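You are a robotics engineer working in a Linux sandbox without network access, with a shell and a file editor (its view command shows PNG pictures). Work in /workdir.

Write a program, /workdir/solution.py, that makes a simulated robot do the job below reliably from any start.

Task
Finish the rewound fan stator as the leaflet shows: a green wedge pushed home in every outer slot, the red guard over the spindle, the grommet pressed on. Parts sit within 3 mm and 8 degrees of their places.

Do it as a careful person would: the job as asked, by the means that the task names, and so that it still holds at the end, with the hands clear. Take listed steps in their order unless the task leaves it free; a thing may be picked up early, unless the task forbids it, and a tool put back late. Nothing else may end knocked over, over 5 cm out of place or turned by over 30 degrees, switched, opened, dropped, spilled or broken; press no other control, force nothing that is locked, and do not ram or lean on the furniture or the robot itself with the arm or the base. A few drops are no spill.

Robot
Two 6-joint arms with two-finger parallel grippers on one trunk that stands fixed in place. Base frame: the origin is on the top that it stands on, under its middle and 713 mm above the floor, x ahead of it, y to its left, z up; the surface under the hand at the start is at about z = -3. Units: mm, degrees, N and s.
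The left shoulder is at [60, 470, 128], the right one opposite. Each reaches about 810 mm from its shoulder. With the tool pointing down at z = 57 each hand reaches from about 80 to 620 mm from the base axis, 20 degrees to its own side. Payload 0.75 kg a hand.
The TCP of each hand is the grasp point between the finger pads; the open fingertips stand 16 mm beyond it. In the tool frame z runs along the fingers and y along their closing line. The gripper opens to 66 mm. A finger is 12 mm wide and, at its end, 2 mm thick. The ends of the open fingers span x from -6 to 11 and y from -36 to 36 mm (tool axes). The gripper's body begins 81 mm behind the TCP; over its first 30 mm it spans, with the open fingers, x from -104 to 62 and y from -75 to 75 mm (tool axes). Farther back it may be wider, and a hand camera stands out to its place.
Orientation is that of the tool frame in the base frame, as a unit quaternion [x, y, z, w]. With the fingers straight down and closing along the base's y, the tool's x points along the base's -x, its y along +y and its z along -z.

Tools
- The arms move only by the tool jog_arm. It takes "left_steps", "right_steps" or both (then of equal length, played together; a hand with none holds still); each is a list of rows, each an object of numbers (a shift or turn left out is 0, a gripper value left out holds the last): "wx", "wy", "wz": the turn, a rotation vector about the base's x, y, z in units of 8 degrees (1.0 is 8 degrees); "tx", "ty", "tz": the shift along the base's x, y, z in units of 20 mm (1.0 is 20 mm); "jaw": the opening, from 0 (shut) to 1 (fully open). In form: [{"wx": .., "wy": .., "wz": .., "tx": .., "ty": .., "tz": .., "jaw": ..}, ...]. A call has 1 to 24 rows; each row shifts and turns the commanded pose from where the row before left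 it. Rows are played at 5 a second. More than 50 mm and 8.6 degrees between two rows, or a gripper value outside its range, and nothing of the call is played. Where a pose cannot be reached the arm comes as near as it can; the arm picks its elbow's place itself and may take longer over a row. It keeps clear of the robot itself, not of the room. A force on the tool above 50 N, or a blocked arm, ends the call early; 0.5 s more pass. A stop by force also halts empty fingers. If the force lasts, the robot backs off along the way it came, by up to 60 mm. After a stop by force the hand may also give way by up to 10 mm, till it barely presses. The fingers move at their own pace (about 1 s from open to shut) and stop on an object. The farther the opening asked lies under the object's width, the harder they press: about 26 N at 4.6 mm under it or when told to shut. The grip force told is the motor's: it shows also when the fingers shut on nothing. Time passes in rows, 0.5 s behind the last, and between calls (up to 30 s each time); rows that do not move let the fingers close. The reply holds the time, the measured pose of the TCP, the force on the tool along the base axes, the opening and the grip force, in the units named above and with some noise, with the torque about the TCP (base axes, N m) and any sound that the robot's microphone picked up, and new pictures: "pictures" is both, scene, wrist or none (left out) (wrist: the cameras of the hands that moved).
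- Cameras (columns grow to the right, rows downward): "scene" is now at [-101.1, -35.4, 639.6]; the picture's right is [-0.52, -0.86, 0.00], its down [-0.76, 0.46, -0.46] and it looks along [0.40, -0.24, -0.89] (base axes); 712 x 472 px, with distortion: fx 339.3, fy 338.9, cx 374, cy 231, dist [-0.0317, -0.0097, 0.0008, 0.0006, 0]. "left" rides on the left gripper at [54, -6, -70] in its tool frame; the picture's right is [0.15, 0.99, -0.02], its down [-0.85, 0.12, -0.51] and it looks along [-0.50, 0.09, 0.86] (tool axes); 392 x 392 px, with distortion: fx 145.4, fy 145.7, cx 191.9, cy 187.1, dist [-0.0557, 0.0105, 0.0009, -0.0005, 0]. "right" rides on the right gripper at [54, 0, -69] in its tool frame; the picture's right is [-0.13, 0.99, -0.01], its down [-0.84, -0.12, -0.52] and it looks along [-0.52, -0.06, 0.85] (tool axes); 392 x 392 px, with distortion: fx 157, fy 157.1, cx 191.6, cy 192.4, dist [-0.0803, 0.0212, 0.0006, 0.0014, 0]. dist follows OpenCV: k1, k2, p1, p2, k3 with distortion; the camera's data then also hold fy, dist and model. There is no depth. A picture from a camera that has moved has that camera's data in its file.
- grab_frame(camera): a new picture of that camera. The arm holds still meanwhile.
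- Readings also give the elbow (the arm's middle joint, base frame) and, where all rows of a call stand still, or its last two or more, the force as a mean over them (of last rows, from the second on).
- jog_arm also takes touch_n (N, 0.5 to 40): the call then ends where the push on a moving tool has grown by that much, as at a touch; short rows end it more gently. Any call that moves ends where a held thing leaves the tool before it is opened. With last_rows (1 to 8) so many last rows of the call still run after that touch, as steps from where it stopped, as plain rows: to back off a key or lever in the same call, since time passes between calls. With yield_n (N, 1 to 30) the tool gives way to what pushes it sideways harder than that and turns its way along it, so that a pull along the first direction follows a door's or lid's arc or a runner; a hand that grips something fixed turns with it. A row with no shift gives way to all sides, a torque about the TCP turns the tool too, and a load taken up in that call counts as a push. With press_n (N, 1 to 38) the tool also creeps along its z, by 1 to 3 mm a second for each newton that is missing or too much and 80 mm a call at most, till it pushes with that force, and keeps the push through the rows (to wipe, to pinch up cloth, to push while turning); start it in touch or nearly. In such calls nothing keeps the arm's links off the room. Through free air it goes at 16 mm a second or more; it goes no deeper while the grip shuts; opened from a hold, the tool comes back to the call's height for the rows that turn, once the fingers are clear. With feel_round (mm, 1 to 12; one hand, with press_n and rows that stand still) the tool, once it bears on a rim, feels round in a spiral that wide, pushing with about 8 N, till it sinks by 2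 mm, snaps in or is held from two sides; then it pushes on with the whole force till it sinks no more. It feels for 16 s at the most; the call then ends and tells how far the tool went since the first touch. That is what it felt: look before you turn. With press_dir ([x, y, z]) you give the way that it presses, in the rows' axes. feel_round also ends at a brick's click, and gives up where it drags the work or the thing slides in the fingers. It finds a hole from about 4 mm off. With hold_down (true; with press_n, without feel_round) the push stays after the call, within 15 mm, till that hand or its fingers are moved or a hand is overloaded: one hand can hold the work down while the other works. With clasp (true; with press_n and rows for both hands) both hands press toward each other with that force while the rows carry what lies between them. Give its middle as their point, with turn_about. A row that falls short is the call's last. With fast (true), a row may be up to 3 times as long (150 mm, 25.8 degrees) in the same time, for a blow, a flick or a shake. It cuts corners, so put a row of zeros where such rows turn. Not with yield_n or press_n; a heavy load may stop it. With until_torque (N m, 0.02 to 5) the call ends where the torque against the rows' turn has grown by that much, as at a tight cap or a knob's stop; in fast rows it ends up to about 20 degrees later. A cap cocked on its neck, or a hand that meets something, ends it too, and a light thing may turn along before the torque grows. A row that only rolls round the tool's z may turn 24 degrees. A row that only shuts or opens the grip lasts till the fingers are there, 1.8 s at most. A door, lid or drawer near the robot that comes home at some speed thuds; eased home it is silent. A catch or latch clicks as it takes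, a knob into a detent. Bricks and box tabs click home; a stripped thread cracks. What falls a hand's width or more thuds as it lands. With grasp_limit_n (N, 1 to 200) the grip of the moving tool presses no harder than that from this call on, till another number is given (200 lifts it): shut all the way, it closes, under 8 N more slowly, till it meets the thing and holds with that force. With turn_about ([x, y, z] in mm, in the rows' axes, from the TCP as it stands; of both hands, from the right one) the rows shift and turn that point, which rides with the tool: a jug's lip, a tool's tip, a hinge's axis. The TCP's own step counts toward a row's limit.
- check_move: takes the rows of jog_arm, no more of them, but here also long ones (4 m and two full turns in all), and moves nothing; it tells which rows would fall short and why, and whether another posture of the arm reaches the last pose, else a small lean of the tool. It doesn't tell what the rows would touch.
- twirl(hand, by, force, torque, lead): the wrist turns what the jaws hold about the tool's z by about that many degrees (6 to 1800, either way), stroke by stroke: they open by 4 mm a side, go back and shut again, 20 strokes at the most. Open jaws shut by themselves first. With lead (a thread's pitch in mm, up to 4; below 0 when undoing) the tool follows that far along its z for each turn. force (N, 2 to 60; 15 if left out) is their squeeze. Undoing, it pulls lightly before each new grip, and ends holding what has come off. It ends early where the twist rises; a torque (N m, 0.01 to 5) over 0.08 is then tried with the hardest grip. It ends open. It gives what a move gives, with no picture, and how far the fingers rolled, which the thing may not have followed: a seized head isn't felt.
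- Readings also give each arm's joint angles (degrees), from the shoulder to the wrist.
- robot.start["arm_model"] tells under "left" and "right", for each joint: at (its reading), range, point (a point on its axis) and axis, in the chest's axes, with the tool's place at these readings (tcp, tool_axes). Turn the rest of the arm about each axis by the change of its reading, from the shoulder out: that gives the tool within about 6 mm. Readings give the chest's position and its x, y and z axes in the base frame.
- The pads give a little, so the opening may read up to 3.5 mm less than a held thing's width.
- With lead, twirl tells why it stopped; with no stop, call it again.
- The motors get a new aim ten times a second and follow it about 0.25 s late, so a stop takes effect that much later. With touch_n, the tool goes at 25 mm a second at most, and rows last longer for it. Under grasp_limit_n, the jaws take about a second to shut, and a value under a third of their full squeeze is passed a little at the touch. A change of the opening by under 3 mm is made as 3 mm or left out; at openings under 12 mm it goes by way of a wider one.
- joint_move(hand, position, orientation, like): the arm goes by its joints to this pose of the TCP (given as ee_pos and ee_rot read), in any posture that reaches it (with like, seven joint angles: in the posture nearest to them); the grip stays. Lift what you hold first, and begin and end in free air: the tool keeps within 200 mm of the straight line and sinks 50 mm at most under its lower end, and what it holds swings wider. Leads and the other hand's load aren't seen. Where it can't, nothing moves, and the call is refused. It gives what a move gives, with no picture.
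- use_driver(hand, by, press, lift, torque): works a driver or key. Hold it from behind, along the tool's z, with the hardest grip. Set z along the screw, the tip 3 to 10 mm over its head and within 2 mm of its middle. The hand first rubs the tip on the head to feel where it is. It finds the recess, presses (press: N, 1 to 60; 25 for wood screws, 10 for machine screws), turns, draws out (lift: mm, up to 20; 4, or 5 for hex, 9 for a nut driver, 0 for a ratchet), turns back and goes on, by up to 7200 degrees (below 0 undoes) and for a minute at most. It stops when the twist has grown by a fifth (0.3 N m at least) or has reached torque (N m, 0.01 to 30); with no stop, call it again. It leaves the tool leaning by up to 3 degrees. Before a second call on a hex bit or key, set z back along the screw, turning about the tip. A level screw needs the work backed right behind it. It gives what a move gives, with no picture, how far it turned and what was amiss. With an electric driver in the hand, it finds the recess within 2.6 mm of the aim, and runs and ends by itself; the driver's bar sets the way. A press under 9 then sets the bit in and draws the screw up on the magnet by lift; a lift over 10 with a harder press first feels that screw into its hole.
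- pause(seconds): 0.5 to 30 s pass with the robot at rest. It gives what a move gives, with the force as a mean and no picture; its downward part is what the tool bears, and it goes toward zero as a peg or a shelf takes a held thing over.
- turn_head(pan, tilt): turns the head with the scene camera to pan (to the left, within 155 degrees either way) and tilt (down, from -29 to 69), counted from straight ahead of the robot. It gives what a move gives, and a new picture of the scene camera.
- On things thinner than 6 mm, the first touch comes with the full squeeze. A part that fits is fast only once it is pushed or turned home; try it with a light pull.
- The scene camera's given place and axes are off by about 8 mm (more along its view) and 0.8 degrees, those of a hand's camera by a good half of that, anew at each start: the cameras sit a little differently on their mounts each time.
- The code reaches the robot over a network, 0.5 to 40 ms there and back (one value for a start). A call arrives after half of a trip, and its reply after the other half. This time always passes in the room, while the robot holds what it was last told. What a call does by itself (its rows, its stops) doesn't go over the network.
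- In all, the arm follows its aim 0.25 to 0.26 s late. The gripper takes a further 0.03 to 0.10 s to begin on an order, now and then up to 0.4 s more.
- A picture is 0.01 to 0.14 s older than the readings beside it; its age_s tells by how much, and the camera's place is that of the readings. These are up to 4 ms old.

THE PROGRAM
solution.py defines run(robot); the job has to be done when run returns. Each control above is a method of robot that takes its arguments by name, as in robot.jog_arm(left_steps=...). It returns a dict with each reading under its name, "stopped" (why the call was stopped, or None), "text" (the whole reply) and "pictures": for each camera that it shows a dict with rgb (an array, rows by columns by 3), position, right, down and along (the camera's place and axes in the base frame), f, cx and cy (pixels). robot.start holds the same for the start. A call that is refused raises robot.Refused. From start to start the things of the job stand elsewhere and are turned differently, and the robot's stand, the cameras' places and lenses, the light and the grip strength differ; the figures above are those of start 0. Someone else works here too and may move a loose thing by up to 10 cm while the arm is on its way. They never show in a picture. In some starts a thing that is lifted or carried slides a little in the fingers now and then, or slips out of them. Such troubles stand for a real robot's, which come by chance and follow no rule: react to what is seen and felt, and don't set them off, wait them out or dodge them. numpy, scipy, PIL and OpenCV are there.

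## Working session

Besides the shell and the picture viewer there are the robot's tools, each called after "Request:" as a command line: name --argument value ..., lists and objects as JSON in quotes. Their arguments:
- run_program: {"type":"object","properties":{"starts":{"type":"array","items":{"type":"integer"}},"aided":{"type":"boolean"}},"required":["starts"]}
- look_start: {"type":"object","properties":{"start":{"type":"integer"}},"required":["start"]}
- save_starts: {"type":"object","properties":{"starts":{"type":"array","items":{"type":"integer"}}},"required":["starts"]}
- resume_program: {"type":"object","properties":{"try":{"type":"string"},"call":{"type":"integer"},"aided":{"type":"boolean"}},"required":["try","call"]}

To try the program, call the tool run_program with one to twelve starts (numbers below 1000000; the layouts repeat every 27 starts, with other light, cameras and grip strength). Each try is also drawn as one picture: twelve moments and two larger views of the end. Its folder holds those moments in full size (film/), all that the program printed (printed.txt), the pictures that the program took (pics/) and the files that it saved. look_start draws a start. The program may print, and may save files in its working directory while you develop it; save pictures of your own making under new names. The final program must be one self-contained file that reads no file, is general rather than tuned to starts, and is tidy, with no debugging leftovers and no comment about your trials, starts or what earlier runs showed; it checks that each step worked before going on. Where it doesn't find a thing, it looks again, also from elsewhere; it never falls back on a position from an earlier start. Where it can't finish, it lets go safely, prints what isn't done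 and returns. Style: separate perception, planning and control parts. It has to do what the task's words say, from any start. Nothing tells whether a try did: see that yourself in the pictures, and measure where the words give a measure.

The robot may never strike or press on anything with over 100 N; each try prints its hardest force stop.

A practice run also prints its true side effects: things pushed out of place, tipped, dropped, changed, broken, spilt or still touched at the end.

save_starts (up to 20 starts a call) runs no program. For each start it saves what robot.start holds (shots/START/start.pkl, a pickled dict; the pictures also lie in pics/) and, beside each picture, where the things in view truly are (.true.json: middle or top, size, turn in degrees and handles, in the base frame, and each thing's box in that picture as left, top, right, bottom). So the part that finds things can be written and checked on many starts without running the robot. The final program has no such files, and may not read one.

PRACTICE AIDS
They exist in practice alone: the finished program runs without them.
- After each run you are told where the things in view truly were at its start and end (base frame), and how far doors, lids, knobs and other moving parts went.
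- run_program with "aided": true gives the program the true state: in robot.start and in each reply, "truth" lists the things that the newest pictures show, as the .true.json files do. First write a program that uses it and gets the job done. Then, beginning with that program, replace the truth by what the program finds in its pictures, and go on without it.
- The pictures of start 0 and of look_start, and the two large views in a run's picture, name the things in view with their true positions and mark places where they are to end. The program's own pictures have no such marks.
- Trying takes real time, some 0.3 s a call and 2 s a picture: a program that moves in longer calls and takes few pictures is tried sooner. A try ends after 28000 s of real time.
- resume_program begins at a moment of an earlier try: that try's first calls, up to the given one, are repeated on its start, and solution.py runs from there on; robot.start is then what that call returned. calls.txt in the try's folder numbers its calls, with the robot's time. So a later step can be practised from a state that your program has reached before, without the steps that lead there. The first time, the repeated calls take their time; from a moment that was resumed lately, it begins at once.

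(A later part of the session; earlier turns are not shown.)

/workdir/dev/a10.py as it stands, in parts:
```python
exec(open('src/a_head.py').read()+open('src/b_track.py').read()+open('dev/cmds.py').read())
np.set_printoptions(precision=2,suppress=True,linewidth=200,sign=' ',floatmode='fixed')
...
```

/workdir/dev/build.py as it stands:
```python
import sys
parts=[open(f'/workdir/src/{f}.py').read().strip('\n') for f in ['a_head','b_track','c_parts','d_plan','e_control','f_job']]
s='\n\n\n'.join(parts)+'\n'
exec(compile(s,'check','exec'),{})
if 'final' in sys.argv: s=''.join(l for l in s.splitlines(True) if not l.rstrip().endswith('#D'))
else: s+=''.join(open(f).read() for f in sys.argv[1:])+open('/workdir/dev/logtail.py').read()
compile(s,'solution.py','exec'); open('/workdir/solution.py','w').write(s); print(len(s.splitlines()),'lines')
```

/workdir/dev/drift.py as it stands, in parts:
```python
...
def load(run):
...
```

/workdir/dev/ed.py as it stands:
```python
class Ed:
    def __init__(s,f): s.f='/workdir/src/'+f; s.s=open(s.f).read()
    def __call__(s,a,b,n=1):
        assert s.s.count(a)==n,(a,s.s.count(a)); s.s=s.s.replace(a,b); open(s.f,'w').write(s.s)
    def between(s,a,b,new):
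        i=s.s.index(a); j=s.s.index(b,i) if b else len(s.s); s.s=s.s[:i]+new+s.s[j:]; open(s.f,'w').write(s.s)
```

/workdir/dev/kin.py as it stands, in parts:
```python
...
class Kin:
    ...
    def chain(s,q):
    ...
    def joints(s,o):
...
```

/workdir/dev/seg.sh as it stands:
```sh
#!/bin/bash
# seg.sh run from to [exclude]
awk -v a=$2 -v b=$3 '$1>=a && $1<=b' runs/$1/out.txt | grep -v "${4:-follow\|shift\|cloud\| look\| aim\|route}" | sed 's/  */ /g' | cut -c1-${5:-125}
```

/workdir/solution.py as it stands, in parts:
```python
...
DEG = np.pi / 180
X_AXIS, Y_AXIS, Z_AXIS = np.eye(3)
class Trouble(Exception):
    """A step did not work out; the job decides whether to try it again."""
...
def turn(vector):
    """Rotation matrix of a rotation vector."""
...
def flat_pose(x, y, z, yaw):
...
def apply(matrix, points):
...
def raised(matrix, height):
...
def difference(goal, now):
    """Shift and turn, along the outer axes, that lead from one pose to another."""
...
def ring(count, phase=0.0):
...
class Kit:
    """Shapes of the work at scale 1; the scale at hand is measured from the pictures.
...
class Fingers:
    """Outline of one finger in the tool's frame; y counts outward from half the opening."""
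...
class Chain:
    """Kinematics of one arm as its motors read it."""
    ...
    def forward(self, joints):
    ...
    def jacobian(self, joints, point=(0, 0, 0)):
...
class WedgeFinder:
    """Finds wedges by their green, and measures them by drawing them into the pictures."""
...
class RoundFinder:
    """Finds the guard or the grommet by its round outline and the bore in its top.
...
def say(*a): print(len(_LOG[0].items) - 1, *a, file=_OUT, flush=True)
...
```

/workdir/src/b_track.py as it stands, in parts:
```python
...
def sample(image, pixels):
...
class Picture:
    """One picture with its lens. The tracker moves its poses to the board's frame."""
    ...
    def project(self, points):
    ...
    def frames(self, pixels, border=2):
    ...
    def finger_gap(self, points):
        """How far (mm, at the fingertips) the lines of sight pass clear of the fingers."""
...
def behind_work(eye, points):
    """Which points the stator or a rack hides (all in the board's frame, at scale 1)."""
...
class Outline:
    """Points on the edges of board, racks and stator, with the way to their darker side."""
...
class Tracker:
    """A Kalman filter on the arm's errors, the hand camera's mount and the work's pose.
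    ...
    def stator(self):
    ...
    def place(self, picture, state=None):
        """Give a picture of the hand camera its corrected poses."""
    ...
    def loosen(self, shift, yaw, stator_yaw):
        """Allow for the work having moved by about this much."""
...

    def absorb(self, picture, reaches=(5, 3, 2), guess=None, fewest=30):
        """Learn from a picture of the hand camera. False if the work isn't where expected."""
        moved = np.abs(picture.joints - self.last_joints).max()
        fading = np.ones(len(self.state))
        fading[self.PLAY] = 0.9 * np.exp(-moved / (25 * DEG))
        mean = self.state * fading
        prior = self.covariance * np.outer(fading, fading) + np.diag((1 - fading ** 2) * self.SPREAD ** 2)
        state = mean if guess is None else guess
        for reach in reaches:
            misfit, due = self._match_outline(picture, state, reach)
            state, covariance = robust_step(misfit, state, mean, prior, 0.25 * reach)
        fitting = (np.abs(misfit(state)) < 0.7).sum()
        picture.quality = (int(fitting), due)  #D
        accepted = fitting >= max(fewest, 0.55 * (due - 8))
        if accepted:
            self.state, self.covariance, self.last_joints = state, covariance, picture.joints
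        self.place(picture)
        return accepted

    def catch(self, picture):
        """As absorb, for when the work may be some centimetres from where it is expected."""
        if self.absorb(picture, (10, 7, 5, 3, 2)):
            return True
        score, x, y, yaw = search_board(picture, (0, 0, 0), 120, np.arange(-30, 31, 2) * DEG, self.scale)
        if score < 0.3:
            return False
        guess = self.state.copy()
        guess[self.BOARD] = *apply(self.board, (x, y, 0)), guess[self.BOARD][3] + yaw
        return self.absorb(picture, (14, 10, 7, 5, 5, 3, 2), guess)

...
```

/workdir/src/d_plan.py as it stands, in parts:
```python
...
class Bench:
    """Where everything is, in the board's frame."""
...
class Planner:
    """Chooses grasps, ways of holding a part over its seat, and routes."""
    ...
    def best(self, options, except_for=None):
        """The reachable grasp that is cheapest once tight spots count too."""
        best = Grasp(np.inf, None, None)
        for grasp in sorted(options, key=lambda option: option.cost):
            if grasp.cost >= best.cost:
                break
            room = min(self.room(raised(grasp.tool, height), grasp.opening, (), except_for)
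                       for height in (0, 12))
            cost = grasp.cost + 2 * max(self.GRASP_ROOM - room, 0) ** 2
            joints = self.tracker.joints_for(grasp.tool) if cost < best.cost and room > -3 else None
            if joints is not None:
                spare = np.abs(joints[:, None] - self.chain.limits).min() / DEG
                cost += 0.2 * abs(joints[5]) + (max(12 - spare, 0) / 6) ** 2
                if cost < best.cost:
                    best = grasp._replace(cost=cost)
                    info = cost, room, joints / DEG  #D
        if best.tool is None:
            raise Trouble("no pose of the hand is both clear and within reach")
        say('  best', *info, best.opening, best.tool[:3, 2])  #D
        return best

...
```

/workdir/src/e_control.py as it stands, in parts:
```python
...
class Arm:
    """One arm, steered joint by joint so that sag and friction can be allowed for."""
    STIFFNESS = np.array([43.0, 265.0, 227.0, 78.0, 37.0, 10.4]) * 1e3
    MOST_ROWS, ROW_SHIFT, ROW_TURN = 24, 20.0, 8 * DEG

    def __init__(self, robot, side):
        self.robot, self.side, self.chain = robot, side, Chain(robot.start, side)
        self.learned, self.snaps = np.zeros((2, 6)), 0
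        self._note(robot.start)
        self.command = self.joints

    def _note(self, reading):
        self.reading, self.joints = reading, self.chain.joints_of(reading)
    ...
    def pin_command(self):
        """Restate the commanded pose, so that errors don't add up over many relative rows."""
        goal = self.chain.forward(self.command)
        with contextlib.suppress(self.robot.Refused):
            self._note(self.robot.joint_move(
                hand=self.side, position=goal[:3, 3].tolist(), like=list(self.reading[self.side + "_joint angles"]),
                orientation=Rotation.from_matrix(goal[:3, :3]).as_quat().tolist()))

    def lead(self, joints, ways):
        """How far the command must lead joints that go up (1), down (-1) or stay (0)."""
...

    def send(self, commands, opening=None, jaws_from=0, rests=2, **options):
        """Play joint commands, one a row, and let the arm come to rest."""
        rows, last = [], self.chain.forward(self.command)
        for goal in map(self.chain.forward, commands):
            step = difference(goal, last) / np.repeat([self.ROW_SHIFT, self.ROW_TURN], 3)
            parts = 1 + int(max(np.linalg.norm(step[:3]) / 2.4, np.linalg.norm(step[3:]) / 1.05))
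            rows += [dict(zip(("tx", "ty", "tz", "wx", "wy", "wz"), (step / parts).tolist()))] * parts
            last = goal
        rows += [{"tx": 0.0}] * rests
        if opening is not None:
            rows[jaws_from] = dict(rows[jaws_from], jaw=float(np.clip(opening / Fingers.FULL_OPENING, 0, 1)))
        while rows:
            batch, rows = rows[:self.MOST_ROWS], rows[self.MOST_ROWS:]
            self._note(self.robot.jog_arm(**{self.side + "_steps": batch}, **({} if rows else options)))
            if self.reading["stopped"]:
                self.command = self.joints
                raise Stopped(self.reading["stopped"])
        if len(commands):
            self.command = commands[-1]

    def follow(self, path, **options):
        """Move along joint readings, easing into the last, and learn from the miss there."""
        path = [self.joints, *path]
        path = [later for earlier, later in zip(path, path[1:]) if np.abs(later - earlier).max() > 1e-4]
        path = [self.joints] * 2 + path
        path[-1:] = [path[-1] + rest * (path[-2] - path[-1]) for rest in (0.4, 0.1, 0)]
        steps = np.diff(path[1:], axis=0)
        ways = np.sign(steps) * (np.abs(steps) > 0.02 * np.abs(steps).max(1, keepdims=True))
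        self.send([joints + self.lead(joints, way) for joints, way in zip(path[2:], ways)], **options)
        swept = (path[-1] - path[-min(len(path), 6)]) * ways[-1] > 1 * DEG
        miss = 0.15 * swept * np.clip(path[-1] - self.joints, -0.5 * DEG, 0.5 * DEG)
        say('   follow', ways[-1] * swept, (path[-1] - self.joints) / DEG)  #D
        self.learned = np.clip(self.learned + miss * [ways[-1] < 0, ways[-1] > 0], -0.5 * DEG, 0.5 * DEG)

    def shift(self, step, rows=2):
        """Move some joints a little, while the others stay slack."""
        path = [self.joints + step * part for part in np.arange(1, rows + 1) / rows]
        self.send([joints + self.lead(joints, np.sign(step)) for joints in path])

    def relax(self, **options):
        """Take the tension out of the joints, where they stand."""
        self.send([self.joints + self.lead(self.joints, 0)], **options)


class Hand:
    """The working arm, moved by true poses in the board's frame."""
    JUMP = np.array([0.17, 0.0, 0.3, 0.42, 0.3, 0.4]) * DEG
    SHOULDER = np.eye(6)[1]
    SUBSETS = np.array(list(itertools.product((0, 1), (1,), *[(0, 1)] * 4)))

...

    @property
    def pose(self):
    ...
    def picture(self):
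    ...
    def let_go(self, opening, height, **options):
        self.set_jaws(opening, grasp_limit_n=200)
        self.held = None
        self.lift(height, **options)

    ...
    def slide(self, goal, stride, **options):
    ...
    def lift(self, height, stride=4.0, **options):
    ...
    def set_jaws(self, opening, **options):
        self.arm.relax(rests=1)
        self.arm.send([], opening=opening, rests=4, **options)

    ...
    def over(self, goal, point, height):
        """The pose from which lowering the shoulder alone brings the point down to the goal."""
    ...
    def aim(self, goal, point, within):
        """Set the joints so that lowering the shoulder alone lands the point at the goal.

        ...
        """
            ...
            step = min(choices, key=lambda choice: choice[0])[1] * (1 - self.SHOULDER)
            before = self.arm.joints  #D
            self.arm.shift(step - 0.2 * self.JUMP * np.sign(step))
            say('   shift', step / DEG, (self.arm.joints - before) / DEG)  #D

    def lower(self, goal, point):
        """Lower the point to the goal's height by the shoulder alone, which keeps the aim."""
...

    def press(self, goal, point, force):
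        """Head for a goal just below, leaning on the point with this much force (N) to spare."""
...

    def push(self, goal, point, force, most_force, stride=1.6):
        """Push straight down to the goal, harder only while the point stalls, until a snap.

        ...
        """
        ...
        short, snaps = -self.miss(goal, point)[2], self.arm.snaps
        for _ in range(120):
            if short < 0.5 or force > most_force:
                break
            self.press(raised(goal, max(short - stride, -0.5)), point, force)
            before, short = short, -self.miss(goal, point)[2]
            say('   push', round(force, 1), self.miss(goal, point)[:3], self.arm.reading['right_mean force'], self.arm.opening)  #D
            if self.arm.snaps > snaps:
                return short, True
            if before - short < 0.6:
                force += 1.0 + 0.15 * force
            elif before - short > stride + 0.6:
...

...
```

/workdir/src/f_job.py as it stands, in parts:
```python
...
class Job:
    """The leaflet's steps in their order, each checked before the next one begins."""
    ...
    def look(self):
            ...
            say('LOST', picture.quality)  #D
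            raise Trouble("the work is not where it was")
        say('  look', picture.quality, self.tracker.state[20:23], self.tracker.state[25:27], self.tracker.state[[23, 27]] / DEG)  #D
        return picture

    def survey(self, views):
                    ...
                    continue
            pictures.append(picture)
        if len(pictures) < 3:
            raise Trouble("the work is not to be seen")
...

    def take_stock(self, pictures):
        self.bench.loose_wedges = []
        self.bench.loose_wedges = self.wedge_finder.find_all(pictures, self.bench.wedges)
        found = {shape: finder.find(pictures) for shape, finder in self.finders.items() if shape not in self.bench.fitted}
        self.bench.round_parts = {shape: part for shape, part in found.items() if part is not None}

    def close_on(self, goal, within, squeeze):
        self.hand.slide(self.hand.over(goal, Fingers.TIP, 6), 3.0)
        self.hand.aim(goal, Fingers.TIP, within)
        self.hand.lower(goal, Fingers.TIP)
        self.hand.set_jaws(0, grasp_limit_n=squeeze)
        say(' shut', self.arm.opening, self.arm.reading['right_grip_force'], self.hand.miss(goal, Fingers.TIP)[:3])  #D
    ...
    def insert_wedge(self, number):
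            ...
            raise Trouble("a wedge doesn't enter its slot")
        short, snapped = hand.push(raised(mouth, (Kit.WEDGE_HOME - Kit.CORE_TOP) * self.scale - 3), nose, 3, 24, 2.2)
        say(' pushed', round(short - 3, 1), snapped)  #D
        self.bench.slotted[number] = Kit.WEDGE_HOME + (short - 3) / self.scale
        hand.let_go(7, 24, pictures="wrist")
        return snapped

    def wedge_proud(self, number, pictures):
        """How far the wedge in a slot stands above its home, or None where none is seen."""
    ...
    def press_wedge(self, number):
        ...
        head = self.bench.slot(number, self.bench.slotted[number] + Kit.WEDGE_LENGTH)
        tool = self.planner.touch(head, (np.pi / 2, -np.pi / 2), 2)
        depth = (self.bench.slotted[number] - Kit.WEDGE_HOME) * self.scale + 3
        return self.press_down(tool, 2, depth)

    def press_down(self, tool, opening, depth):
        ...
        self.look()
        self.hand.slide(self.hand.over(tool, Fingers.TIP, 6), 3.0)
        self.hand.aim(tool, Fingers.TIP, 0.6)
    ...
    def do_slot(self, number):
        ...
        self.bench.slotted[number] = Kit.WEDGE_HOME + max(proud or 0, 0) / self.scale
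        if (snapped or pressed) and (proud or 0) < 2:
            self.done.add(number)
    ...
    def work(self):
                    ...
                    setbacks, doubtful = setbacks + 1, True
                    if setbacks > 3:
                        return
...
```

View /tmp/a.png

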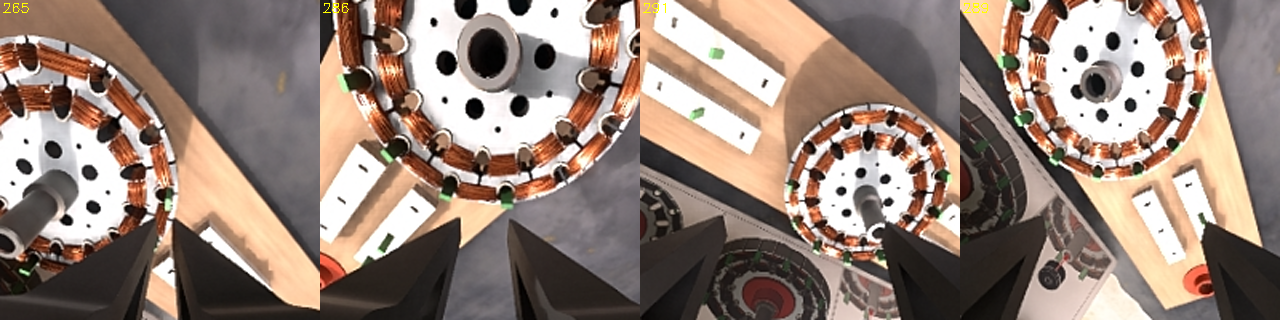

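```bash
cd /workdir && python - <<'E'
import glob,re,numpy as np
np.set_printoptions(precision=1,suppress=True,linewidth=200,legacy="1.25")
V=lambda l:[np.array(x.replace(',',' ').split(),float) for x in re.findall(r'\[([^\]]*)\]',l)]
for r in sorted(glob.glob('runs/017_*')):
    T=open(r+'/out.txt').read().splitlines()
    print(r[9:],'shut z',np.sort([V(l)[0][2] for l in T if ' shut' in l])[:4],'F',np.array([(float(a.split()[2]),V(a)[1][2]) for a,b in zip(T,T[1:]) if ' pushed' in b and ' push ' in a]).max(0),'held d',np.abs([V(l)[1][:3] for l in T if '  held' in l]).max(0),'hover',np.abs([V(l)[-1][:2] for l in T if ' hover' in l]).max(0),'like',min(float(l.split()[2]) for l in T if ' hover' in l))
E
dev/seg.sh 017_start7 272 286 "follow\|shift\|aim" 80; dev/seg.sh 017_start17 80 90 "follow" 80
```

```text
start0 shut z [-2.9 -1.6 -1.4 -1.1] F [22.9 27.2] held d [1.3 1.4 0.5] hover [0.7 0.5] like 0.96
start17 shut z [-5.3 -2.8 -2.3 -1.5] F [23.1 23.2] held d [1.  0.9 0.6] hover [0.5 0.5] like 0.97
start2 shut z [-1.1 -1.  -0.7 -0.7] F [19.4 24.8] held d [1.1 0.4 0.5] hover [0.9 0.6] like 0.96
start26 shut z [-2.  -0.9 -0.7 -0.1] F [ 7.2 19.3] held d [1.2 0.7 0.3] hover [0.6 0.5] like 0.83
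start4 shut z [-2.1 -0.7 -0.6 -0. ] F [10.2 13.5] held d [1.5 1.  0.5] hover [0.5 0.3] like 0.96
start5 shut z [-0.8 -0.7 -0.6 -0.6] F [ 6.9 19.2] held d [1.3 0.5 0.3] hover [0.9 0.4] like 0.98
start7 shut z [-1.7 -1.2 -1.  -0.8] F [23.1 35.7] held d [3.  1.5 1.4] hover [0.4 0.9] like 0.96
start9 shut z [-1.6 -0.7 -0.6 -0.5] F [19.  22.7] held d [1.3 0.7 0.9] hover [0.2 0.3] like 0.93
274 push 2 [-0.27 0.04 -3.76] [2.28, 3.92, 6.29] 1.5
275 push 1.2 [-0.59 -0.52 -3.72] [1.67, 2.97, 10.34] 1.7
276 push 2.4 [-0.55 -0.44 -2.51] [2.77, 4.61, 10.14] 1.5
277 push 2.4 [-0.54 -0.51 -2.21] [3.23, 5.56, 13.27] 1.7
278 push 3.7 [-0.65 -0.74 -1.82] [2.71, 5.24, 14.68] 1.7
279 push 5.3 [-0.38 -1.22 -1.38] [1.47, 5.51, 14.75] 1.5
280 push 7.1 [-0.38 -1.22 -1.38] [3.03, 6.16, 15.9] 1.5
281 push 9.2 [-0.34 -1.15 -1.28] [3.66, 7.72, 20.69] 1.7
282 push 11.5 [ 0.03 -1.02 -1.05] [3.17, 8.18, 22.55] 1.5
283 push 14.3 [ 0.18 -0.86 -0.96] [2.5, 6.28, 21.53] 1.5
284 push 17.4 [ 0.26 -1.01 -0.8 ] [2.77, 7.38, 24.73] 1.5
285 push 21.0 [ 0.67 -0.89 -0.22] [4.79, 12.57, 30.79] 1.5
285 pressed -2.8 False
286 look (70, 99) [ 303.43 -136.5 6.07] [ 0.04 -0.18] [-86.69 -1.6 ]
286 seated 7 0.0 -0.1
286 route 43.9 156
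80 push 4.1 [-0.6 -0.06 -9.42] [3.65, 4.44, 13.41] 1.2
81 push 4.1 [-0.58 0.06 -8.81] [4.69, 4.59, 14.76] 1.2
82 push 4.1 [-0.71 -0.13 -8.83] [2.96, 3.2, 14.36] 1.2
83 push 5.7 [-0.7 -0.15 -8.81] [1.77, 2.95, 13.86] 1.2
84 push 7.5 [-0.8 -0.16 -8.6 ] [-0.53, -1.6, 13.27] 1.2
85 push 9.7 [-0.99 -0.05 -8.31] [3.23, 3.38, 16.72] 1.2
86 push 12.1 [-1.4 0.09 -6.84] [5.11, 5.41, 20.4] 1.2
87 push 12.1 [-1.51 0.31 -6.74] [3.96, 3.14, 19.89] 1.2
88 push 14.9 [-1.63 0.41 -6.53] [0.89, -0.22, 19.93] 1.2
89 push 18.2 [-1.75 0.7 -6.04] [0.72, -0.77, 21.46] 1.2
90 push 21.9 [-2.04 1.45 -5.54] [0.57, -1.0, 23.22] 1.2
90 pushed 2.5 False
```

```bash
cd /workdir && python - <<'E'
exec(open('dev/ed.py').read())
e=Ed('e_control.py')
e('''        self._note(robot.start)
        self.command = self.joints
''','''        self._note(robot.start)
        self.command, self.sent = self.joints, self.chain.forward(self.joints)
''')
e('''        goal = self.chain.forward(self.command)
        with contextlib''','''        self.sent[:3, 3] = self.sent[:3, 3].round(1)
        with contextlib''')
e('''hand=self.side, position=goal[:3, 3].tolist(), like=list(self.reading[self.side + "_joint angles"]),
                orientation=Rotation.from_matrix(goal[:3, :3]).as_quat().tolist()))''','''hand=self.side, position=self.sent[:3, 3].tolist(),
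                orientation=Rotation.from_matrix(self.sent[:3, :3]).as_quat().tolist(),
                like=list(self.reading[self.side + "_joint angles"])))''')
e.between("    def send(",'''        rows += [{"tx": 0.0}] * rests''','''    def _rows_to(self, goal):
        """Rows in the robot's own resolution; what rounding leaves over goes into the next."""
        rows, way = [], difference(goal, self.sent) / self.ROW
        for left in range(1 + int(max(np.linalg.norm(way[:3]) / 2.4, np.linalg.norm(way[3:]) / 1.05)), 0, -1):
            step = np.round(difference(goal, self.sent) / left / self.GRAIN) * self.GRAIN
            self.sent = pose(self.sent[:3, 3] + step[:3], turn(step[3:]) @ self.sent[:3, :3])
            rows.append(dict(zip(("tx", "ty", "tz", "wx", "wy", "wz"), (step / self.ROW).tolist())))
        return rows

    def send(self, commands, opening=None, jaws_from=0, rests=2, **options):
        """Play joint commands, one a row, and let the arm come to rest."""
        rows = [row for command in commands for row in self._rows_to(self.chain.forward(command))]
''')
e("    MOST_ROWS, ROW_SHIFT, ROW_TURN = 24, 20.0, 8 * DEG\n","    MOST_ROWS, ROW, GRAIN = 24, np.repeat([20.0, 8 * DEG], 3), np.repeat([0.1, 0.01 * DEG], 3)\n")
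e("                self.command = self.joints\n","                self.command, self.sent = self.joints, self.chain.forward(self.joints)\n")
e.between("        miss = 0.15 * swept","\n\nclass Hand",'''        say('   follow', ways[-1] * swept, (path[-1] - self.joints) / DEG)  #D
        self.learn(path[-1], ways[-1] * swept, 0.15)

    def learn(self, goal, ways, rate):
        miss = rate * np.clip(goal - self.joints, -0.5 * DEG, 0.5 * DEG)
        self.learned = np.clip(self.learned + miss * [ways < 0, ways > 0], -0.5 * DEG, 0.5 * DEG)

    def shift(self, step, rows=2):
        """Move some joints a little, while the others go slack."""
        goal = self.joints + step
        self.send(np.linspace(self.command, goal + self.lead(goal, np.sign(step)), rows + 1)[1:])

    def relax(self):
        """Take the tension out of the joints, where they stand."""
        self.shift(np.zeros(6), rows=4)
''')
e('''        self.set_jaws(opening, grasp_limit_n=200)
''','''        self.arm.relax()
        self.set_jaws(opening, grasp_limit_n=200)
''')
e("        self.arm.relax(rests=1)\n","")
e('''            before = self.arm.joints  #D
            self.arm.shift(step - 0.2 * self.JUMP * np.sign(step))
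''','''            before = self.arm.joints
            self.arm.shift(step - 0.2 * self.JUMP * np.sign(step))
            self.arm.learn(before + step, np.sign(step), 0.2)
''')
e.between("    def lower(","    def press(",'''    def lower(self, goal, point, tries=1):
        """Lower the point to the goal's height by the shoulder alone, which keeps the aim."""
        for attempt in range(tries):
            drop = self.miss(goal, point)[2]
            step = self.SHOULDER * drop / self.arm.chain.jacobian(self.arm.joints, point)[2, 1]
            if drop > -0.6:
                return
            if attempt:
                self.arm.send(np.linspace(self.arm.command, self.arm.command + step, 4)[1:])
            else:
                self.arm.shift(step, rows=4 + int(-drop / 1.5))

    def reach(self, goal, within):
        """Bring the fingertips down to the goal from just above it."""
        for attempt in range(4):
            self.slide(self.over(goal, Fingers.TIP, 8), 3.0)
            self.aim(goal, Fingers.TIP, within)
            self.lower(raised(goal, 0.2), Fingers.TIP, tries=5)
            miss = self.miss(goal, Fingers.TIP)
            say('  reached', miss[:3])  #D
            if max(np.hypot(*miss[:2]), abs(miss[2])) < within + 1 + 0.3 * attempt:
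                return
        raise Trouble("the hand doesn't come to rest where it should")

''')
e.between("        for _ in range(120):","            say('   push'",'''        for _ in range(120):
            if short < 0.5 or force > most_force or np.hypot(*self.miss(goal, point)[:2]) > 7:
                break
            try:
                self.press(raised(goal, max(short - stride, -0.5)), point, force)
            except Stopped:
                most_force = 0
            before, short = short, -self.miss(goal, point)[2]
''')
e("                force += 1.0 + 0.15 * force","                force += min(1.0 + 0.15 * force, 3.0)")
e=Ed('d_plan.py')
e("                cost += 0.2 * abs(joints[5]) + (max(12 - spare, 0) / 6) ** 2\n","""                cost += 0.2 * abs(joints[5]) + (max(12 - spare, 0) / 6) ** 2
                cost += (max(50 - joints[2] / DEG, 0) / 8) ** 2
""")
e=Ed('b_track.py')
e('''    def absorb(self, picture''','''    def _stator_turn(self, picture):
        """How far the dark holes in the stator's face show it to have been turned."""
        self.place(picture)
        angles = np.arange(-25, 26) * DEG
        spots = np.vstack([hole + 3 * ring(6) + Z_AXIS * Kit.CORE_TOP for hole in Kit.HOLES])
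        points = np.vstack([apply(self.stator @ flat_pose(0, 0, 0.1, angle), spots * self.scale) for angle in angles])
        pixels = picture.project(points)
        seen = (picture.frames(pixels) & (picture.finger_gap(points) > 2)
                & ~behind_work(picture.eye / self.scale, points / self.scale)).reshape(len(angles), -1)
        if Outline.HOLE in self.covered or seen.sum(1).min() < 12:
            return 0.0
        light = np.average(sample(picture.rgb[..., 2], pixels).reshape(seen.shape), 1, seen)
        return angles[light.argmin()] * (light.min() < 0.5 * light[len(angles) // 2] - 10)

    def absorb(self, picture''')
e('''    def catch(self''','''    def follow_stator(self, picture):
        """After a picture was absorbed: catch up with a larger turn of the stator."""
        turned = self._stator_turn(picture)
        if abs(turned) > 3.5 * DEG:
            say('NOTE stator turned', turned / DEG)  #D
            self.state[self.STATOR] += Z_AXIS * turned
            self.loosen(0, 0, 3 * DEG)
            self.absorb(picture)

    def catch(self''')
e=Ed('f_job.py')
e('''            raise Trouble("the work is not where it was")
''','''            raise Trouble("the work is not where it was")
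        self.tracker.follow_stator(picture)
''')
e('''            pictures.append(picture)
        if len(pictures) < 3''','''            self.tracker.follow_stator(picture)
            pictures.append(picture)
        if len(pictures) < 3''')
e('''        self.bench.loose_wedges = []
''','''        self.bench.loose_wedges = []
        for number in set(range(12)) - self.done:
            self.bench.slotted.pop(number, None)
            proud = self.wedge_proud(number, pictures)
            if proud is not None:
                self.bench.slotted[number] = Kit.WEDGE_HOME + max(proud, 0) / self.scale
''')
e('''        self.hand.slide(self.hand.over(goal, Fingers.TIP, 6), 3.0)
        self.hand.aim(goal, Fingers.TIP, within)
        self.hand.lower(goal, Fingers.TIP)
''','''        self.hand.reach(goal, within)
''')
e("* self.scale - 3), nose, 3, 24, 2.2)\n        say(' pushed', round(short - 3, 1), snapped)  #D\n        self.bench.slotted[number] = Kit.WEDGE_HOME + (short - 3) / self.scale","* self.scale - 5), nose, 3, 33, 2.0)\n        say(' pushed', round(short - 5, 1), snapped)  #D\n        self.bench.slotted[number] = Kit.WEDGE_HOME + max(short - 5, 0) / self.scale")
e("(np.pi / 2, -np.pi / 2), 2)","(np.pi / 2, -np.pi / 2), 0)")
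e("* self.scale + 3\n        return self.press_down(tool, 2, depth)","* self.scale + 6\n        return self.press_down(tool, 0, depth)")
e.between("        self.hand.slide(self.hand.over(tool, Fingers.TIP, 6)","        return snapped",'''        self.hand.reach(raised(tool, 4), 0.6)
        short, snapped = self.hand.push(raised(tool, -depth), Fingers.TIP, 2, 36)
        say(' pressed', round(short - 6, 1), snapped)  #D
        self.arm.relax()
        self.hand.lift(24, pictures="wrist", opening=20, jaws_from=6)
''')
e("        if (snapped or pressed) and (proud or 0) < 2:","        if (proud or 0) < (5 if snapped else 3 if pressed else -np.inf):")
e("                    if setbacks > 3:","                    if setbacks > 2:")
E
python dev/build.py; cat > dev/t8.py <<'E'
exec(open('solution.py').read().split('import pickle as _pickle')[0])
import pickle,time,sys
np.set_printoptions(precision=2,suppress=True,linewidth=200,legacy="1.25"); say=print
def job_at(run):
    L=pickle.load(open(f'runs/{run}/log.pkl','rb')); st=L[0][2]; ch=Chain(st,'right')
    j=Job.__new__(Job); j.tracker=tr=Tracker(ch,Picture(st['pictures']['right'],ch,st),(0,0,0,0)); j.bench=Bench(tr); j.planner=Planner(tr,j.bench); j.done=set()
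    def pic(i,after=True):
        o=L[i][2]; p=Picture(o['pictures']['right'],ch,o); tr.state=L[min(max(i+after,first),len(L)-1)][2]['state'].copy(); tr.covariance=o['cov'].copy(); tr.last_joints=p.joints; tr.place(p); return p
    S=[i for i,(n,k,o) in enumerate(L) if o.get('tag')=='survey' and o['pictures']]; first=S[-1]+1
    P=[pic(i) for i in S]; j.scale=tr.scale; j.wedge_finder=WedgeFinder(tr.scale,P); j.finders={s:RoundFinder(s,tr.scale) for s in (Kit.GUARD,Kit.GROMMET)}
    return j,L,pic,P
if __name__=='__main__':
  for run in ('017_start7','017_start4','017_start5'):
    j,L,pic,P=job_at(run); I=[i for i in range(20,300) if 'right' in L[i][2].get('pictures',{})]
    print([(i,round(t/DEG)) for i in I if (t:=j.tracker._stator_turn(pic(i)))])
    if run=='017_start4':
        Q=[pic(i) for i in I if L[i][2]['tag']=='again'][:11]; t=time.time()
        for n in range(3,7): j.wedge_proud(n,Q)
        print(time.time()-t)
E
python dev/t8.py
```

```text
1727 lines
[(286, 9), (299, 7)]
[]
 seated 3 0.78 1.3
 seated 4 0.79 16.0
 seated 5 0.12 -1.4
 seated 6 0.12 27.2
1.8363676071166992
[]
```

```bash
cd /workdir && ls && wc -l src/*.py solution.py && ls runs | tail -12 && cat src/f_job.py
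```

```text
dev
pics
runs
shots
solution.py
src
start0
   214 src/a_head.py
   411 src/b_track.py
   299 src/c_parts.py
   201 src/d_plan.py
   237 src/e_control.py
   322 src/f_job.py
  1727 solution.py
  3411 total
016_start26
016_start3
017_start0
017_start17
017_start2
017_start26
017_start4
017_start5
017_start7
017_start9
018_start7
019_start7
# ======================================================================================
# The job
# ======================================================================================

class Job:
    """The leaflet's steps in their order, each checked before the next one begins."""
    # Places of the fingertips over the board, with the tool's yaw and lean in degrees.
    VIEWS = [(0, 10, 200, 90, 0), (30, 0, 160, 180, 0), (140, 20, 155, 110, 0), (150, 15, 90, 90, 0),
             (185, 25, 95, 125, 10), (150, -10, 100, 65, -10), (-120, 10, 160, 210, 0),
             (-150, 15, 90, 90, 0), (-175, 25, 100, 135, -10), (-150, 30, 100, 65, 10),
             (0, 50, 160, 90, 0)]
    STATOR_VIEWS = [(-20, 30, 140, 90, 0), (-50, 10, 140, 150, 0), (0, -40, 140, 90, 0), (50, 0, 140, 120, 0)]
    PARKED = np.array([0, 0, 75, 0, 105, 0]) * DEG
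    WEDGE_GRIP, HOVER, MOST_SETBACKS = 5.0, 9.0, 12
    IN_SLOT = np.array([0.3, 0.5, 5, 1 * DEG, 0.5 * DEG, 2 * DEG])
    ON_SPINDLE = np.array([0.5, 0.5, 4, 1 * DEG, 1 * DEG, 0])

    def __init__(self, robot):
        self.robot = robot
        self.arm = Arm(robot, "right")
        self.done = set()

    def prepare(self):
        """Clear the left arm away, find the board, and learn the right arm's errors."""
        left = Arm(self.robot, "left")
        left.follow(np.linspace(left.joints, self.PARKED, 10))
        first = Picture(self.robot.start["pictures"]["right"], self.arm.chain, self.robot.start)
        self.tracker = Tracker(self.arm.chain, first, self.locate_board())
        self.bench = Bench(self.tracker)
        self.planner = Planner(self.tracker, self.bench)
        self.hand = Hand(self.arm, self.tracker, self.planner)
        self.arm.pin_command()
        self.robot.tag = 'survey'  #D
        pictures = []
        for view in self.VIEWS:
            pictures.append(self.view_from(*view))
            self.tracker.catch(pictures[-1])
        self.robot.tag = ''  #D
        matched = self.tracker.revise(pictures)
        if len(matched) < len(pictures) - 3 or not self.tracker.absorb_fingers(pictures):
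            raise Trouble("the hand camera's pictures don't match the work")
        for picture in matched:
            self.tracker.absorb(picture, (2, 2))
        self.scale = self.tracker.scale
        self.wedge_finder = WedgeFinder(self.scale, matched)
        self.finders = {shape: RoundFinder(shape, self.scale) for shape in (Kit.GUARD, Kit.GROMMET)}
        self.take_stock(matched)

    def locate_board(self):
        picture = self.robot.grab_frame(camera="scene")["pictures"]["scene"]
        for pan, tilt in ((-30, 55), (0, 55), (-55, 55), (-30, 65)):
            score, x, y, yaw = search_board(Picture(picture), (280, -100, 5), 300,
                                            np.arange(-135, -44, 2.5) * DEG, 1.06)
            if score > 0.45:
                return x, y, 5, yaw
            picture = self.robot.turn_head(pan=pan, tilt=tilt)["pictures"]["scene"]
        raise Trouble("the board is not to be seen")

    def view_from(self, x, y, z, yaw, lean):
        jaws = {"opening": Fingers.FULL_OPENING} if self.hand.held is None else {}
        self.hand.travel(tool_at((x, y, z), yaw * DEG, lean * DEG), pictures="wrist", **jaws)
        return self.hand.picture()

    def look(self):
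        """A picture from where the hand is, matched to the work."""
        picture = self.hand.picture()
        self.tracker.loosen(0.15, 0.05 * DEG, 0.5 * DEG)
        if not self.tracker.absorb(picture, fewest=0):
            say('LOST', picture.quality)  #D
            raise Trouble("the work is not where it was")
        self.tracker.follow_stator(picture)
        say('  look', picture.quality, self.tracker.state[20:23], self.tracker.state[25:27], self.tracker.state[[23, 27]] / DEG)  #D
        return picture

    def survey(self, views):
        """Pictures from several places, allowing for the work having been moved."""
        pictures = []
        for view in views:
            picture = self.view_from(*view)
            if not self.tracker.absorb(picture):
                self.tracker.loosen(20, 4 * DEG, 4 * DEG)
                if not self.tracker.catch(picture):
                    continue
            self.tracker.follow_stator(picture)
            pictures.append(picture)
        if len(pictures) < 3:
            raise Trouble("the work is not to be seen")
        return pictures

    def take_stock(self, pictures):
        self.bench.loose_wedges = []
        for number in set(range(12)) - self.done:
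            self.bench.slotted.pop(number, None)
            proud = self.wedge_proud(number, pictures)
            if proud is not None:
                self.bench.slotted[number] = Kit.WEDGE_HOME + max(proud, 0) / self.scale
        self.bench.loose_wedges = self.wedge_finder.find_all(pictures, self.bench.wedges)
        found = {shape: finder.find(pictures) for shape, finder in self.finders.items() if shape not in self.bench.fitted}
        self.bench.round_parts = {shape: part for shape, part in found.items() if part is not None}

    def close_on(self, goal, within, squeeze):
        self.hand.reach(goal, within)
        self.hand.set_jaws(0, grasp_limit_n=squeeze)
        say(' shut', self.arm.opening, self.arm.reading['right_grip_force'], self.hand.miss(goal, Fingers.TIP)[:3])  #D

    def pick_wedge(self):
        """Take a standing wedge by its head."""
        wedge, grasp = self.planner.next_wedge(self.WEDGE_GRIP)
        self.hand.travel(raised(grasp.tool, 22), opening=grasp.opening, pictures="wrist")
        others = [other for other in self.bench.wedges if other is not wedge]
        seen, likeness = self.wedge_finder.measure([self.look()], wedge, np.array([1, 1, 0.1, 0, 0, 4 * DEG]), others)
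        say(' hover', round(likeness, 2), wedge[:3, 3], difference(seen, wedge) * [1, 1, 1, 57, 57, 57])  #D
        if likeness < 0.6:
            raise Trouble("a wedge is no longer where it stood")
        self.close_on(seen @ inverse(wedge) @ grasp.tool, 0.8, 200)
        if not 0.4 < self.arm.opening < 3.5:
            self.hand.let_go(grasp.opening, 30)
            raise Trouble("the fingers didn't close on the wedge's faces")
        self.bench.loose_wedges = [other for other in self.bench.loose_wedges if other is not wedge]
        local, length = inverse(self.hand.pose) @ seen, self.wedge_finder.skin.length
        along, head = unit(local[:3, 2] * (1, 0, 1)), apply(local, Z_AXIS * length) * (1, 0, 1)
        self.hand.take(pose(head - along * length, np.c_[np.cross(Y_AXIS, along), Y_AXIS, along]),
                       np.linspace((0, 0, 0), Z_AXIS * length, 6))
        self.hand.lift(16, 2.5)
        self.hand.lift(30, 8.0, pictures="wrist")
        self.check_held_wedge(0)

    def check_held_wedge(self, negligible):
        picture, held = self.look(), self.hand.held
        if self.arm.opening < 0.4:
            raise Trouble("the wedge has left the fingers")
        seen, likeness = self.wedge_finder.measure(
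            [picture], picture.tool @ held, np.array([0.7, 0.3, 0.7, 1.5 * DEG, 2 * DEG, 0]),
            self.bench.wedges, pivot=Z_AXIS * (self.wedge_finder.skin.length - 3))
        seen = inverse(picture.tool) @ seen
        say(' held', round(likeness, 2), held[:3, 3], difference(seen, held) * [1, 1, 1, 57, 57, 57], self.arm.opening)  #D
        if likeness > 0.7 and np.linalg.norm(difference(seen, held)[:3]) > negligible:
            self.hand.held = seen

    def insert_wedge(self, number):
        """Feed the held wedge into a slot and push it down. True if it snapped home."""
        hand, slot = self.hand, self.bench.slot(number, Kit.CORE_TOP)
        flip = inverse(slot) @ self.planner.present(slot, hand.held, (0, np.pi), 7)
        self.arm.pin_command()
        hand.travel(raised(slot @ flip @ inverse(hand.held), self.HOVER + 10))
        for aside in (0, 0, 1.2, -1.2, 2.4, -2.4):
            hand.slide(hand.over(slot @ flip @ inverse(hand.held), hand.held[:3, 3], self.HOVER), 3.0, pictures="wrist")
            self.check_held_wedge(1.8)
            slot, nose = self.bench.slot(number, Kit.CORE_TOP), hand.held[:3, 3]
            mouth = slot @ pose(X_AXIS * aside) @ flip @ inverse(hand.held)
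            if hand.enter(mouth, nose, 6, 3):
                break
            say(' RIM', aside, hand.miss(mouth, nose)[:3])  #D
            hand.lift(16, 3.0)
        else:
            raise Trouble("a wedge doesn't enter its slot")
        short, snapped = hand.push(raised(mouth, (Kit.WEDGE_HOME - Kit.CORE_TOP) * self.scale - 5), nose, 3, 33, 2.0)
        say(' pushed', round(short - 5, 1), snapped)  #D
        self.bench.slotted[number] = Kit.WEDGE_HOME + max(short - 5, 0) / self.scale
        hand.let_go(7, 24, pictures="wrist")
        return snapped

    def wedge_proud(self, number, pictures):
        """How far the wedge in a slot stands above its home, or None where none is seen."""
        others = self.bench.loose_wedges + [self.bench.slot(*each) for each in self.bench.slotted.items() if each[0] != number]
        seen, likeness = max((self.wedge_finder.measure(pictures, self.bench.slot(number, Kit.WEDGE_HOME + proud),
                                                        self.IN_SLOT, others) for proud in (0, 9, 18)),
                             key=lambda result: result[1])
        proud = seen[2, 3] - Kit.WEDGE_HOME * self.scale
        say(' seated', number, round(likeness, 2), round(proud, 1))  #D
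        return proud if likeness > 0.6 else None

    def press_wedge(self, number):
        """Push a wedge home by its head with shut fingertips. True if it snapped."""
        head = self.bench.slot(number, self.bench.slotted[number] + Kit.WEDGE_LENGTH)
        tool = self.planner.touch(head, (np.pi / 2, -np.pi / 2), 0)
        depth = (self.bench.slotted[number] - Kit.WEDGE_HOME) * self.scale + 6
        return self.press_down(tool, 0, depth)

    def press_down(self, tool, opening, depth):
        self.hand.travel(raised(tool, 18), opening=opening, pictures="wrist")
        self.look()
        self.hand.reach(raised(tool, 4), 0.6)
        short, snapped = self.hand.push(raised(tool, -depth), Fingers.TIP, 2, 36)
        say(' pressed', round(short - 6, 1), snapped)  #D
        self.arm.relax()
        self.hand.lift(24, pictures="wrist", opening=20, jaws_from=6)
        return snapped

    def do_slot(self, number):
        if number in self.bench.slotted:
            snapped, pressed = self.press_wedge(number), True
        else:
            if self.hand.held is None:
                self.pick_wedge()
            snapped, pressed = self.insert_wedge(number), False
        proud = self.wedge_proud(number, [self.look()])
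        if proud is None and not snapped:
            proud = self.wedge_proud(number, self.survey(self.STATOR_VIEWS))
            if proud is None:
                del self.bench.slotted[number]
                raise Trouble("a wedge has missed its slot")
        self.bench.slotted[number] = Kit.WEDGE_HOME + max(proud or 0, 0) / self.scale
        if (proud or 0) < (5 if snapped else 3 if pressed else -np.inf):
            self.done.add(number)
        elif pressed:
            raise Trouble("a wedge doesn't go home")

    def pick_round_part(self, shape):
        if shape not in self.bench.round_parts:
            raise Trouble(f"the {shape.name} is not to be seen")
        part = self.bench.round_parts[shape]
        grasp = self.planner.grasp_round_part(shape, part)
        self.hand.travel(raised(grasp.tool, 30), opening=grasp.opening, pictures="wrist")
        seen, likeness = self.finders[shape].measure([self.look()], part, np.array([2, 2, 0.1, 0, 0, 0]))
        say(' hover', round(likeness, 2), difference(seen, part)[:3])  #D
        if likeness < 0.6:
            raise Trouble(f"the {shape.name} is no longer where it lay")
        del self.bench.round_parts[shape]
        self.close_on(seen @ inverse(part) @ grasp.tool, 1.0, shape.squeeze)
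        held = inverse(self.hand.pose) @ pose(seen[:3, 3])
        held[1, 3] = 0
        self.hand.take(held, np.vstack([ring(16) * shape.radius * self.scale * share for share in (0.4, 1)]))
        self.hand.lift(45, 6.0, pictures="wrist")
        self.check_held_round_part(shape)

    def check_held_round_part(self, shape):
        picture, held = self.look(), self.hand.held
        if self.arm.opening < shape.waist:
            raise Trouble(f"the {shape.name} has left the fingers")
        seen, likeness = self.finders[shape].measure([picture], picture.tool @ held, np.array([0.7, 0.7, 0.5, 1 * DEG, 1 * DEG, 0]))
        say(' held', round(likeness, 2), held[:3, 3], difference(inverse(picture.tool) @ seen, held) * [1, 1, 1, 57, 57, 57], self.arm.opening)  #D
        if likeness > 0.5:
            self.hand.held = inverse(picture.tool) @ seen

    def fit_round_part(self, shape):
        """Bring the held part over the spindle and push it down. True if it snapped home."""
        hand = self.hand
        top = self.planner.present(self.bench.spindle(Kit.SPINDLE_TOP), hand.held, np.arange(24) * 15 * DEG, self.arm.opening)
        self.arm.pin_command()
        hand.travel(raised(top @ inverse(hand.held), self.HOVER + 10))
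        self.tracker.covered |= {Outline.HOLE, Outline.BORE}
        for aside in np.vstack([np.zeros((2, 3)), 1.3 * ring(4)]):
            hand.slide(hand.over(top @ inverse(hand.held), hand.held[:3, 3], self.HOVER), 3.0, pictures="wrist")
            self.check_held_round_part(shape)
            top[:3, 3], foot = self.bench.spindle(Kit.SPINDLE_TOP)[:3, 3] + aside, hand.held[:3, 3]
            mouth = top @ inverse(hand.held)
            if hand.enter(mouth, foot, 6, 6):
                break
            say(' RIM', aside, hand.miss(mouth, foot)[:3])  #D
            hand.lift(16, 3.0)
        else:
            raise Trouble(f"the {shape.name} doesn't go over the spindle")
        hand.set_jaws(0, grasp_limit_n=200)
        short, snapped = hand.push(raised(mouth, (shape.home - Kit.SPINDLE_TOP) * self.scale - 3), foot, 1, shape.push, 2.6)
        say(' pushed', round(short - 3, 1), snapped, self.arm.opening)  #D
        self.bench.fitted[shape] = shape.home + (short - 3) / self.scale
        hand.let_go(2 * shape.waist * self.scale + 10, mouth[2, 3] + 25 - hand.pose[2, 3], pictures="wrist")
        return snapped

    def round_part_proud(self, shape, pictures):
        """How far a part on the spindle sits above its home, or None where it isn't seen."""
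        seen, likeness = max((self.finders[shape].measure(pictures, self.bench.spindle(height), self.ON_SPINDLE)
                              for height in np.arange(shape.home, Kit.SPINDLE_TOP, 9)), key=lambda result: result[1])
        proud = seen[2, 3] - shape.home * self.scale
        say(' seated', shape.name, round(likeness, 2), round(proud, 1))  #D
        return proud if likeness > 0.5 else None

    def do_round_part(self, shape):
        if shape in self.bench.fitted:
            height, opening = self.bench.fitted[shape], (shape.bore + shape.waist) * self.scale - 2
            tool = self.planner.touch(self.bench.spindle(height + shape.height), np.arange(24) * 15 * DEG, opening)
            snapped, pressed = self.press_down(tool, opening, (height - shape.home) * self.scale + 3), True
        else:
            if self.hand.held is None:
                self.pick_round_part(shape)
            snapped, pressed = self.fit_round_part(shape), False
        proud = self.round_part_proud(shape, self.survey(self.STATOR_VIEWS))
        if proud is None:
            del self.bench.fitted[shape]
            raise Trouble(f"the {shape.name} is not on the spindle")
        self.bench.fitted[shape] = shape.home + max(proud, 0) / self.scale
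        if (snapped or pressed or shape is Kit.GUARD) and proud < 2:
            self.done.add(shape)
        elif pressed:
            raise Trouble(f"the {shape.name} doesn't go home")

    def recover(self):
        """Get clear, and look at everything anew."""
        if self.hand.held is not None and self.arm.opening < 0.4:
            self.hand.held = None
        self.hand.lift(25)
        self.arm.pin_command()
        self.robot.tag = 'again'  #D
        self.take_stock(self.survey(self.VIEWS))
        self.robot.tag = ''  #D

    def work(self):
        self.prepare()
        steps = [(number, self.do_slot) for number in range(12)]
        steps += [(shape, self.do_round_part) for shape in (Kit.GUARD, Kit.GROMMET)]
        setbacks, doubtful = 0, False
        for subject, step in steps:
            while subject not in self.done:
                try:
                    if doubtful:
                        self.recover()
                    doubtful = False
                    say('STEP', getattr(subject, 'name', subject), self.arm.reading['time_s'])  #D
                    step(subject)
                except (Trouble, self.robot.Refused) as trouble:
                    print(f"Setback: {trouble}")
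                    say('TROUBLE', trouble)  #D
                    setbacks, doubtful = setbacks + 1, True
                    if setbacks > 2:
                        return
        pictures = self.survey(self.STATOR_VIEWS)
        print([round(self.wedge_proud(number, pictures) or 99, 1) for number in range(12)])


def run(robot):
    Job(robot).work()
```

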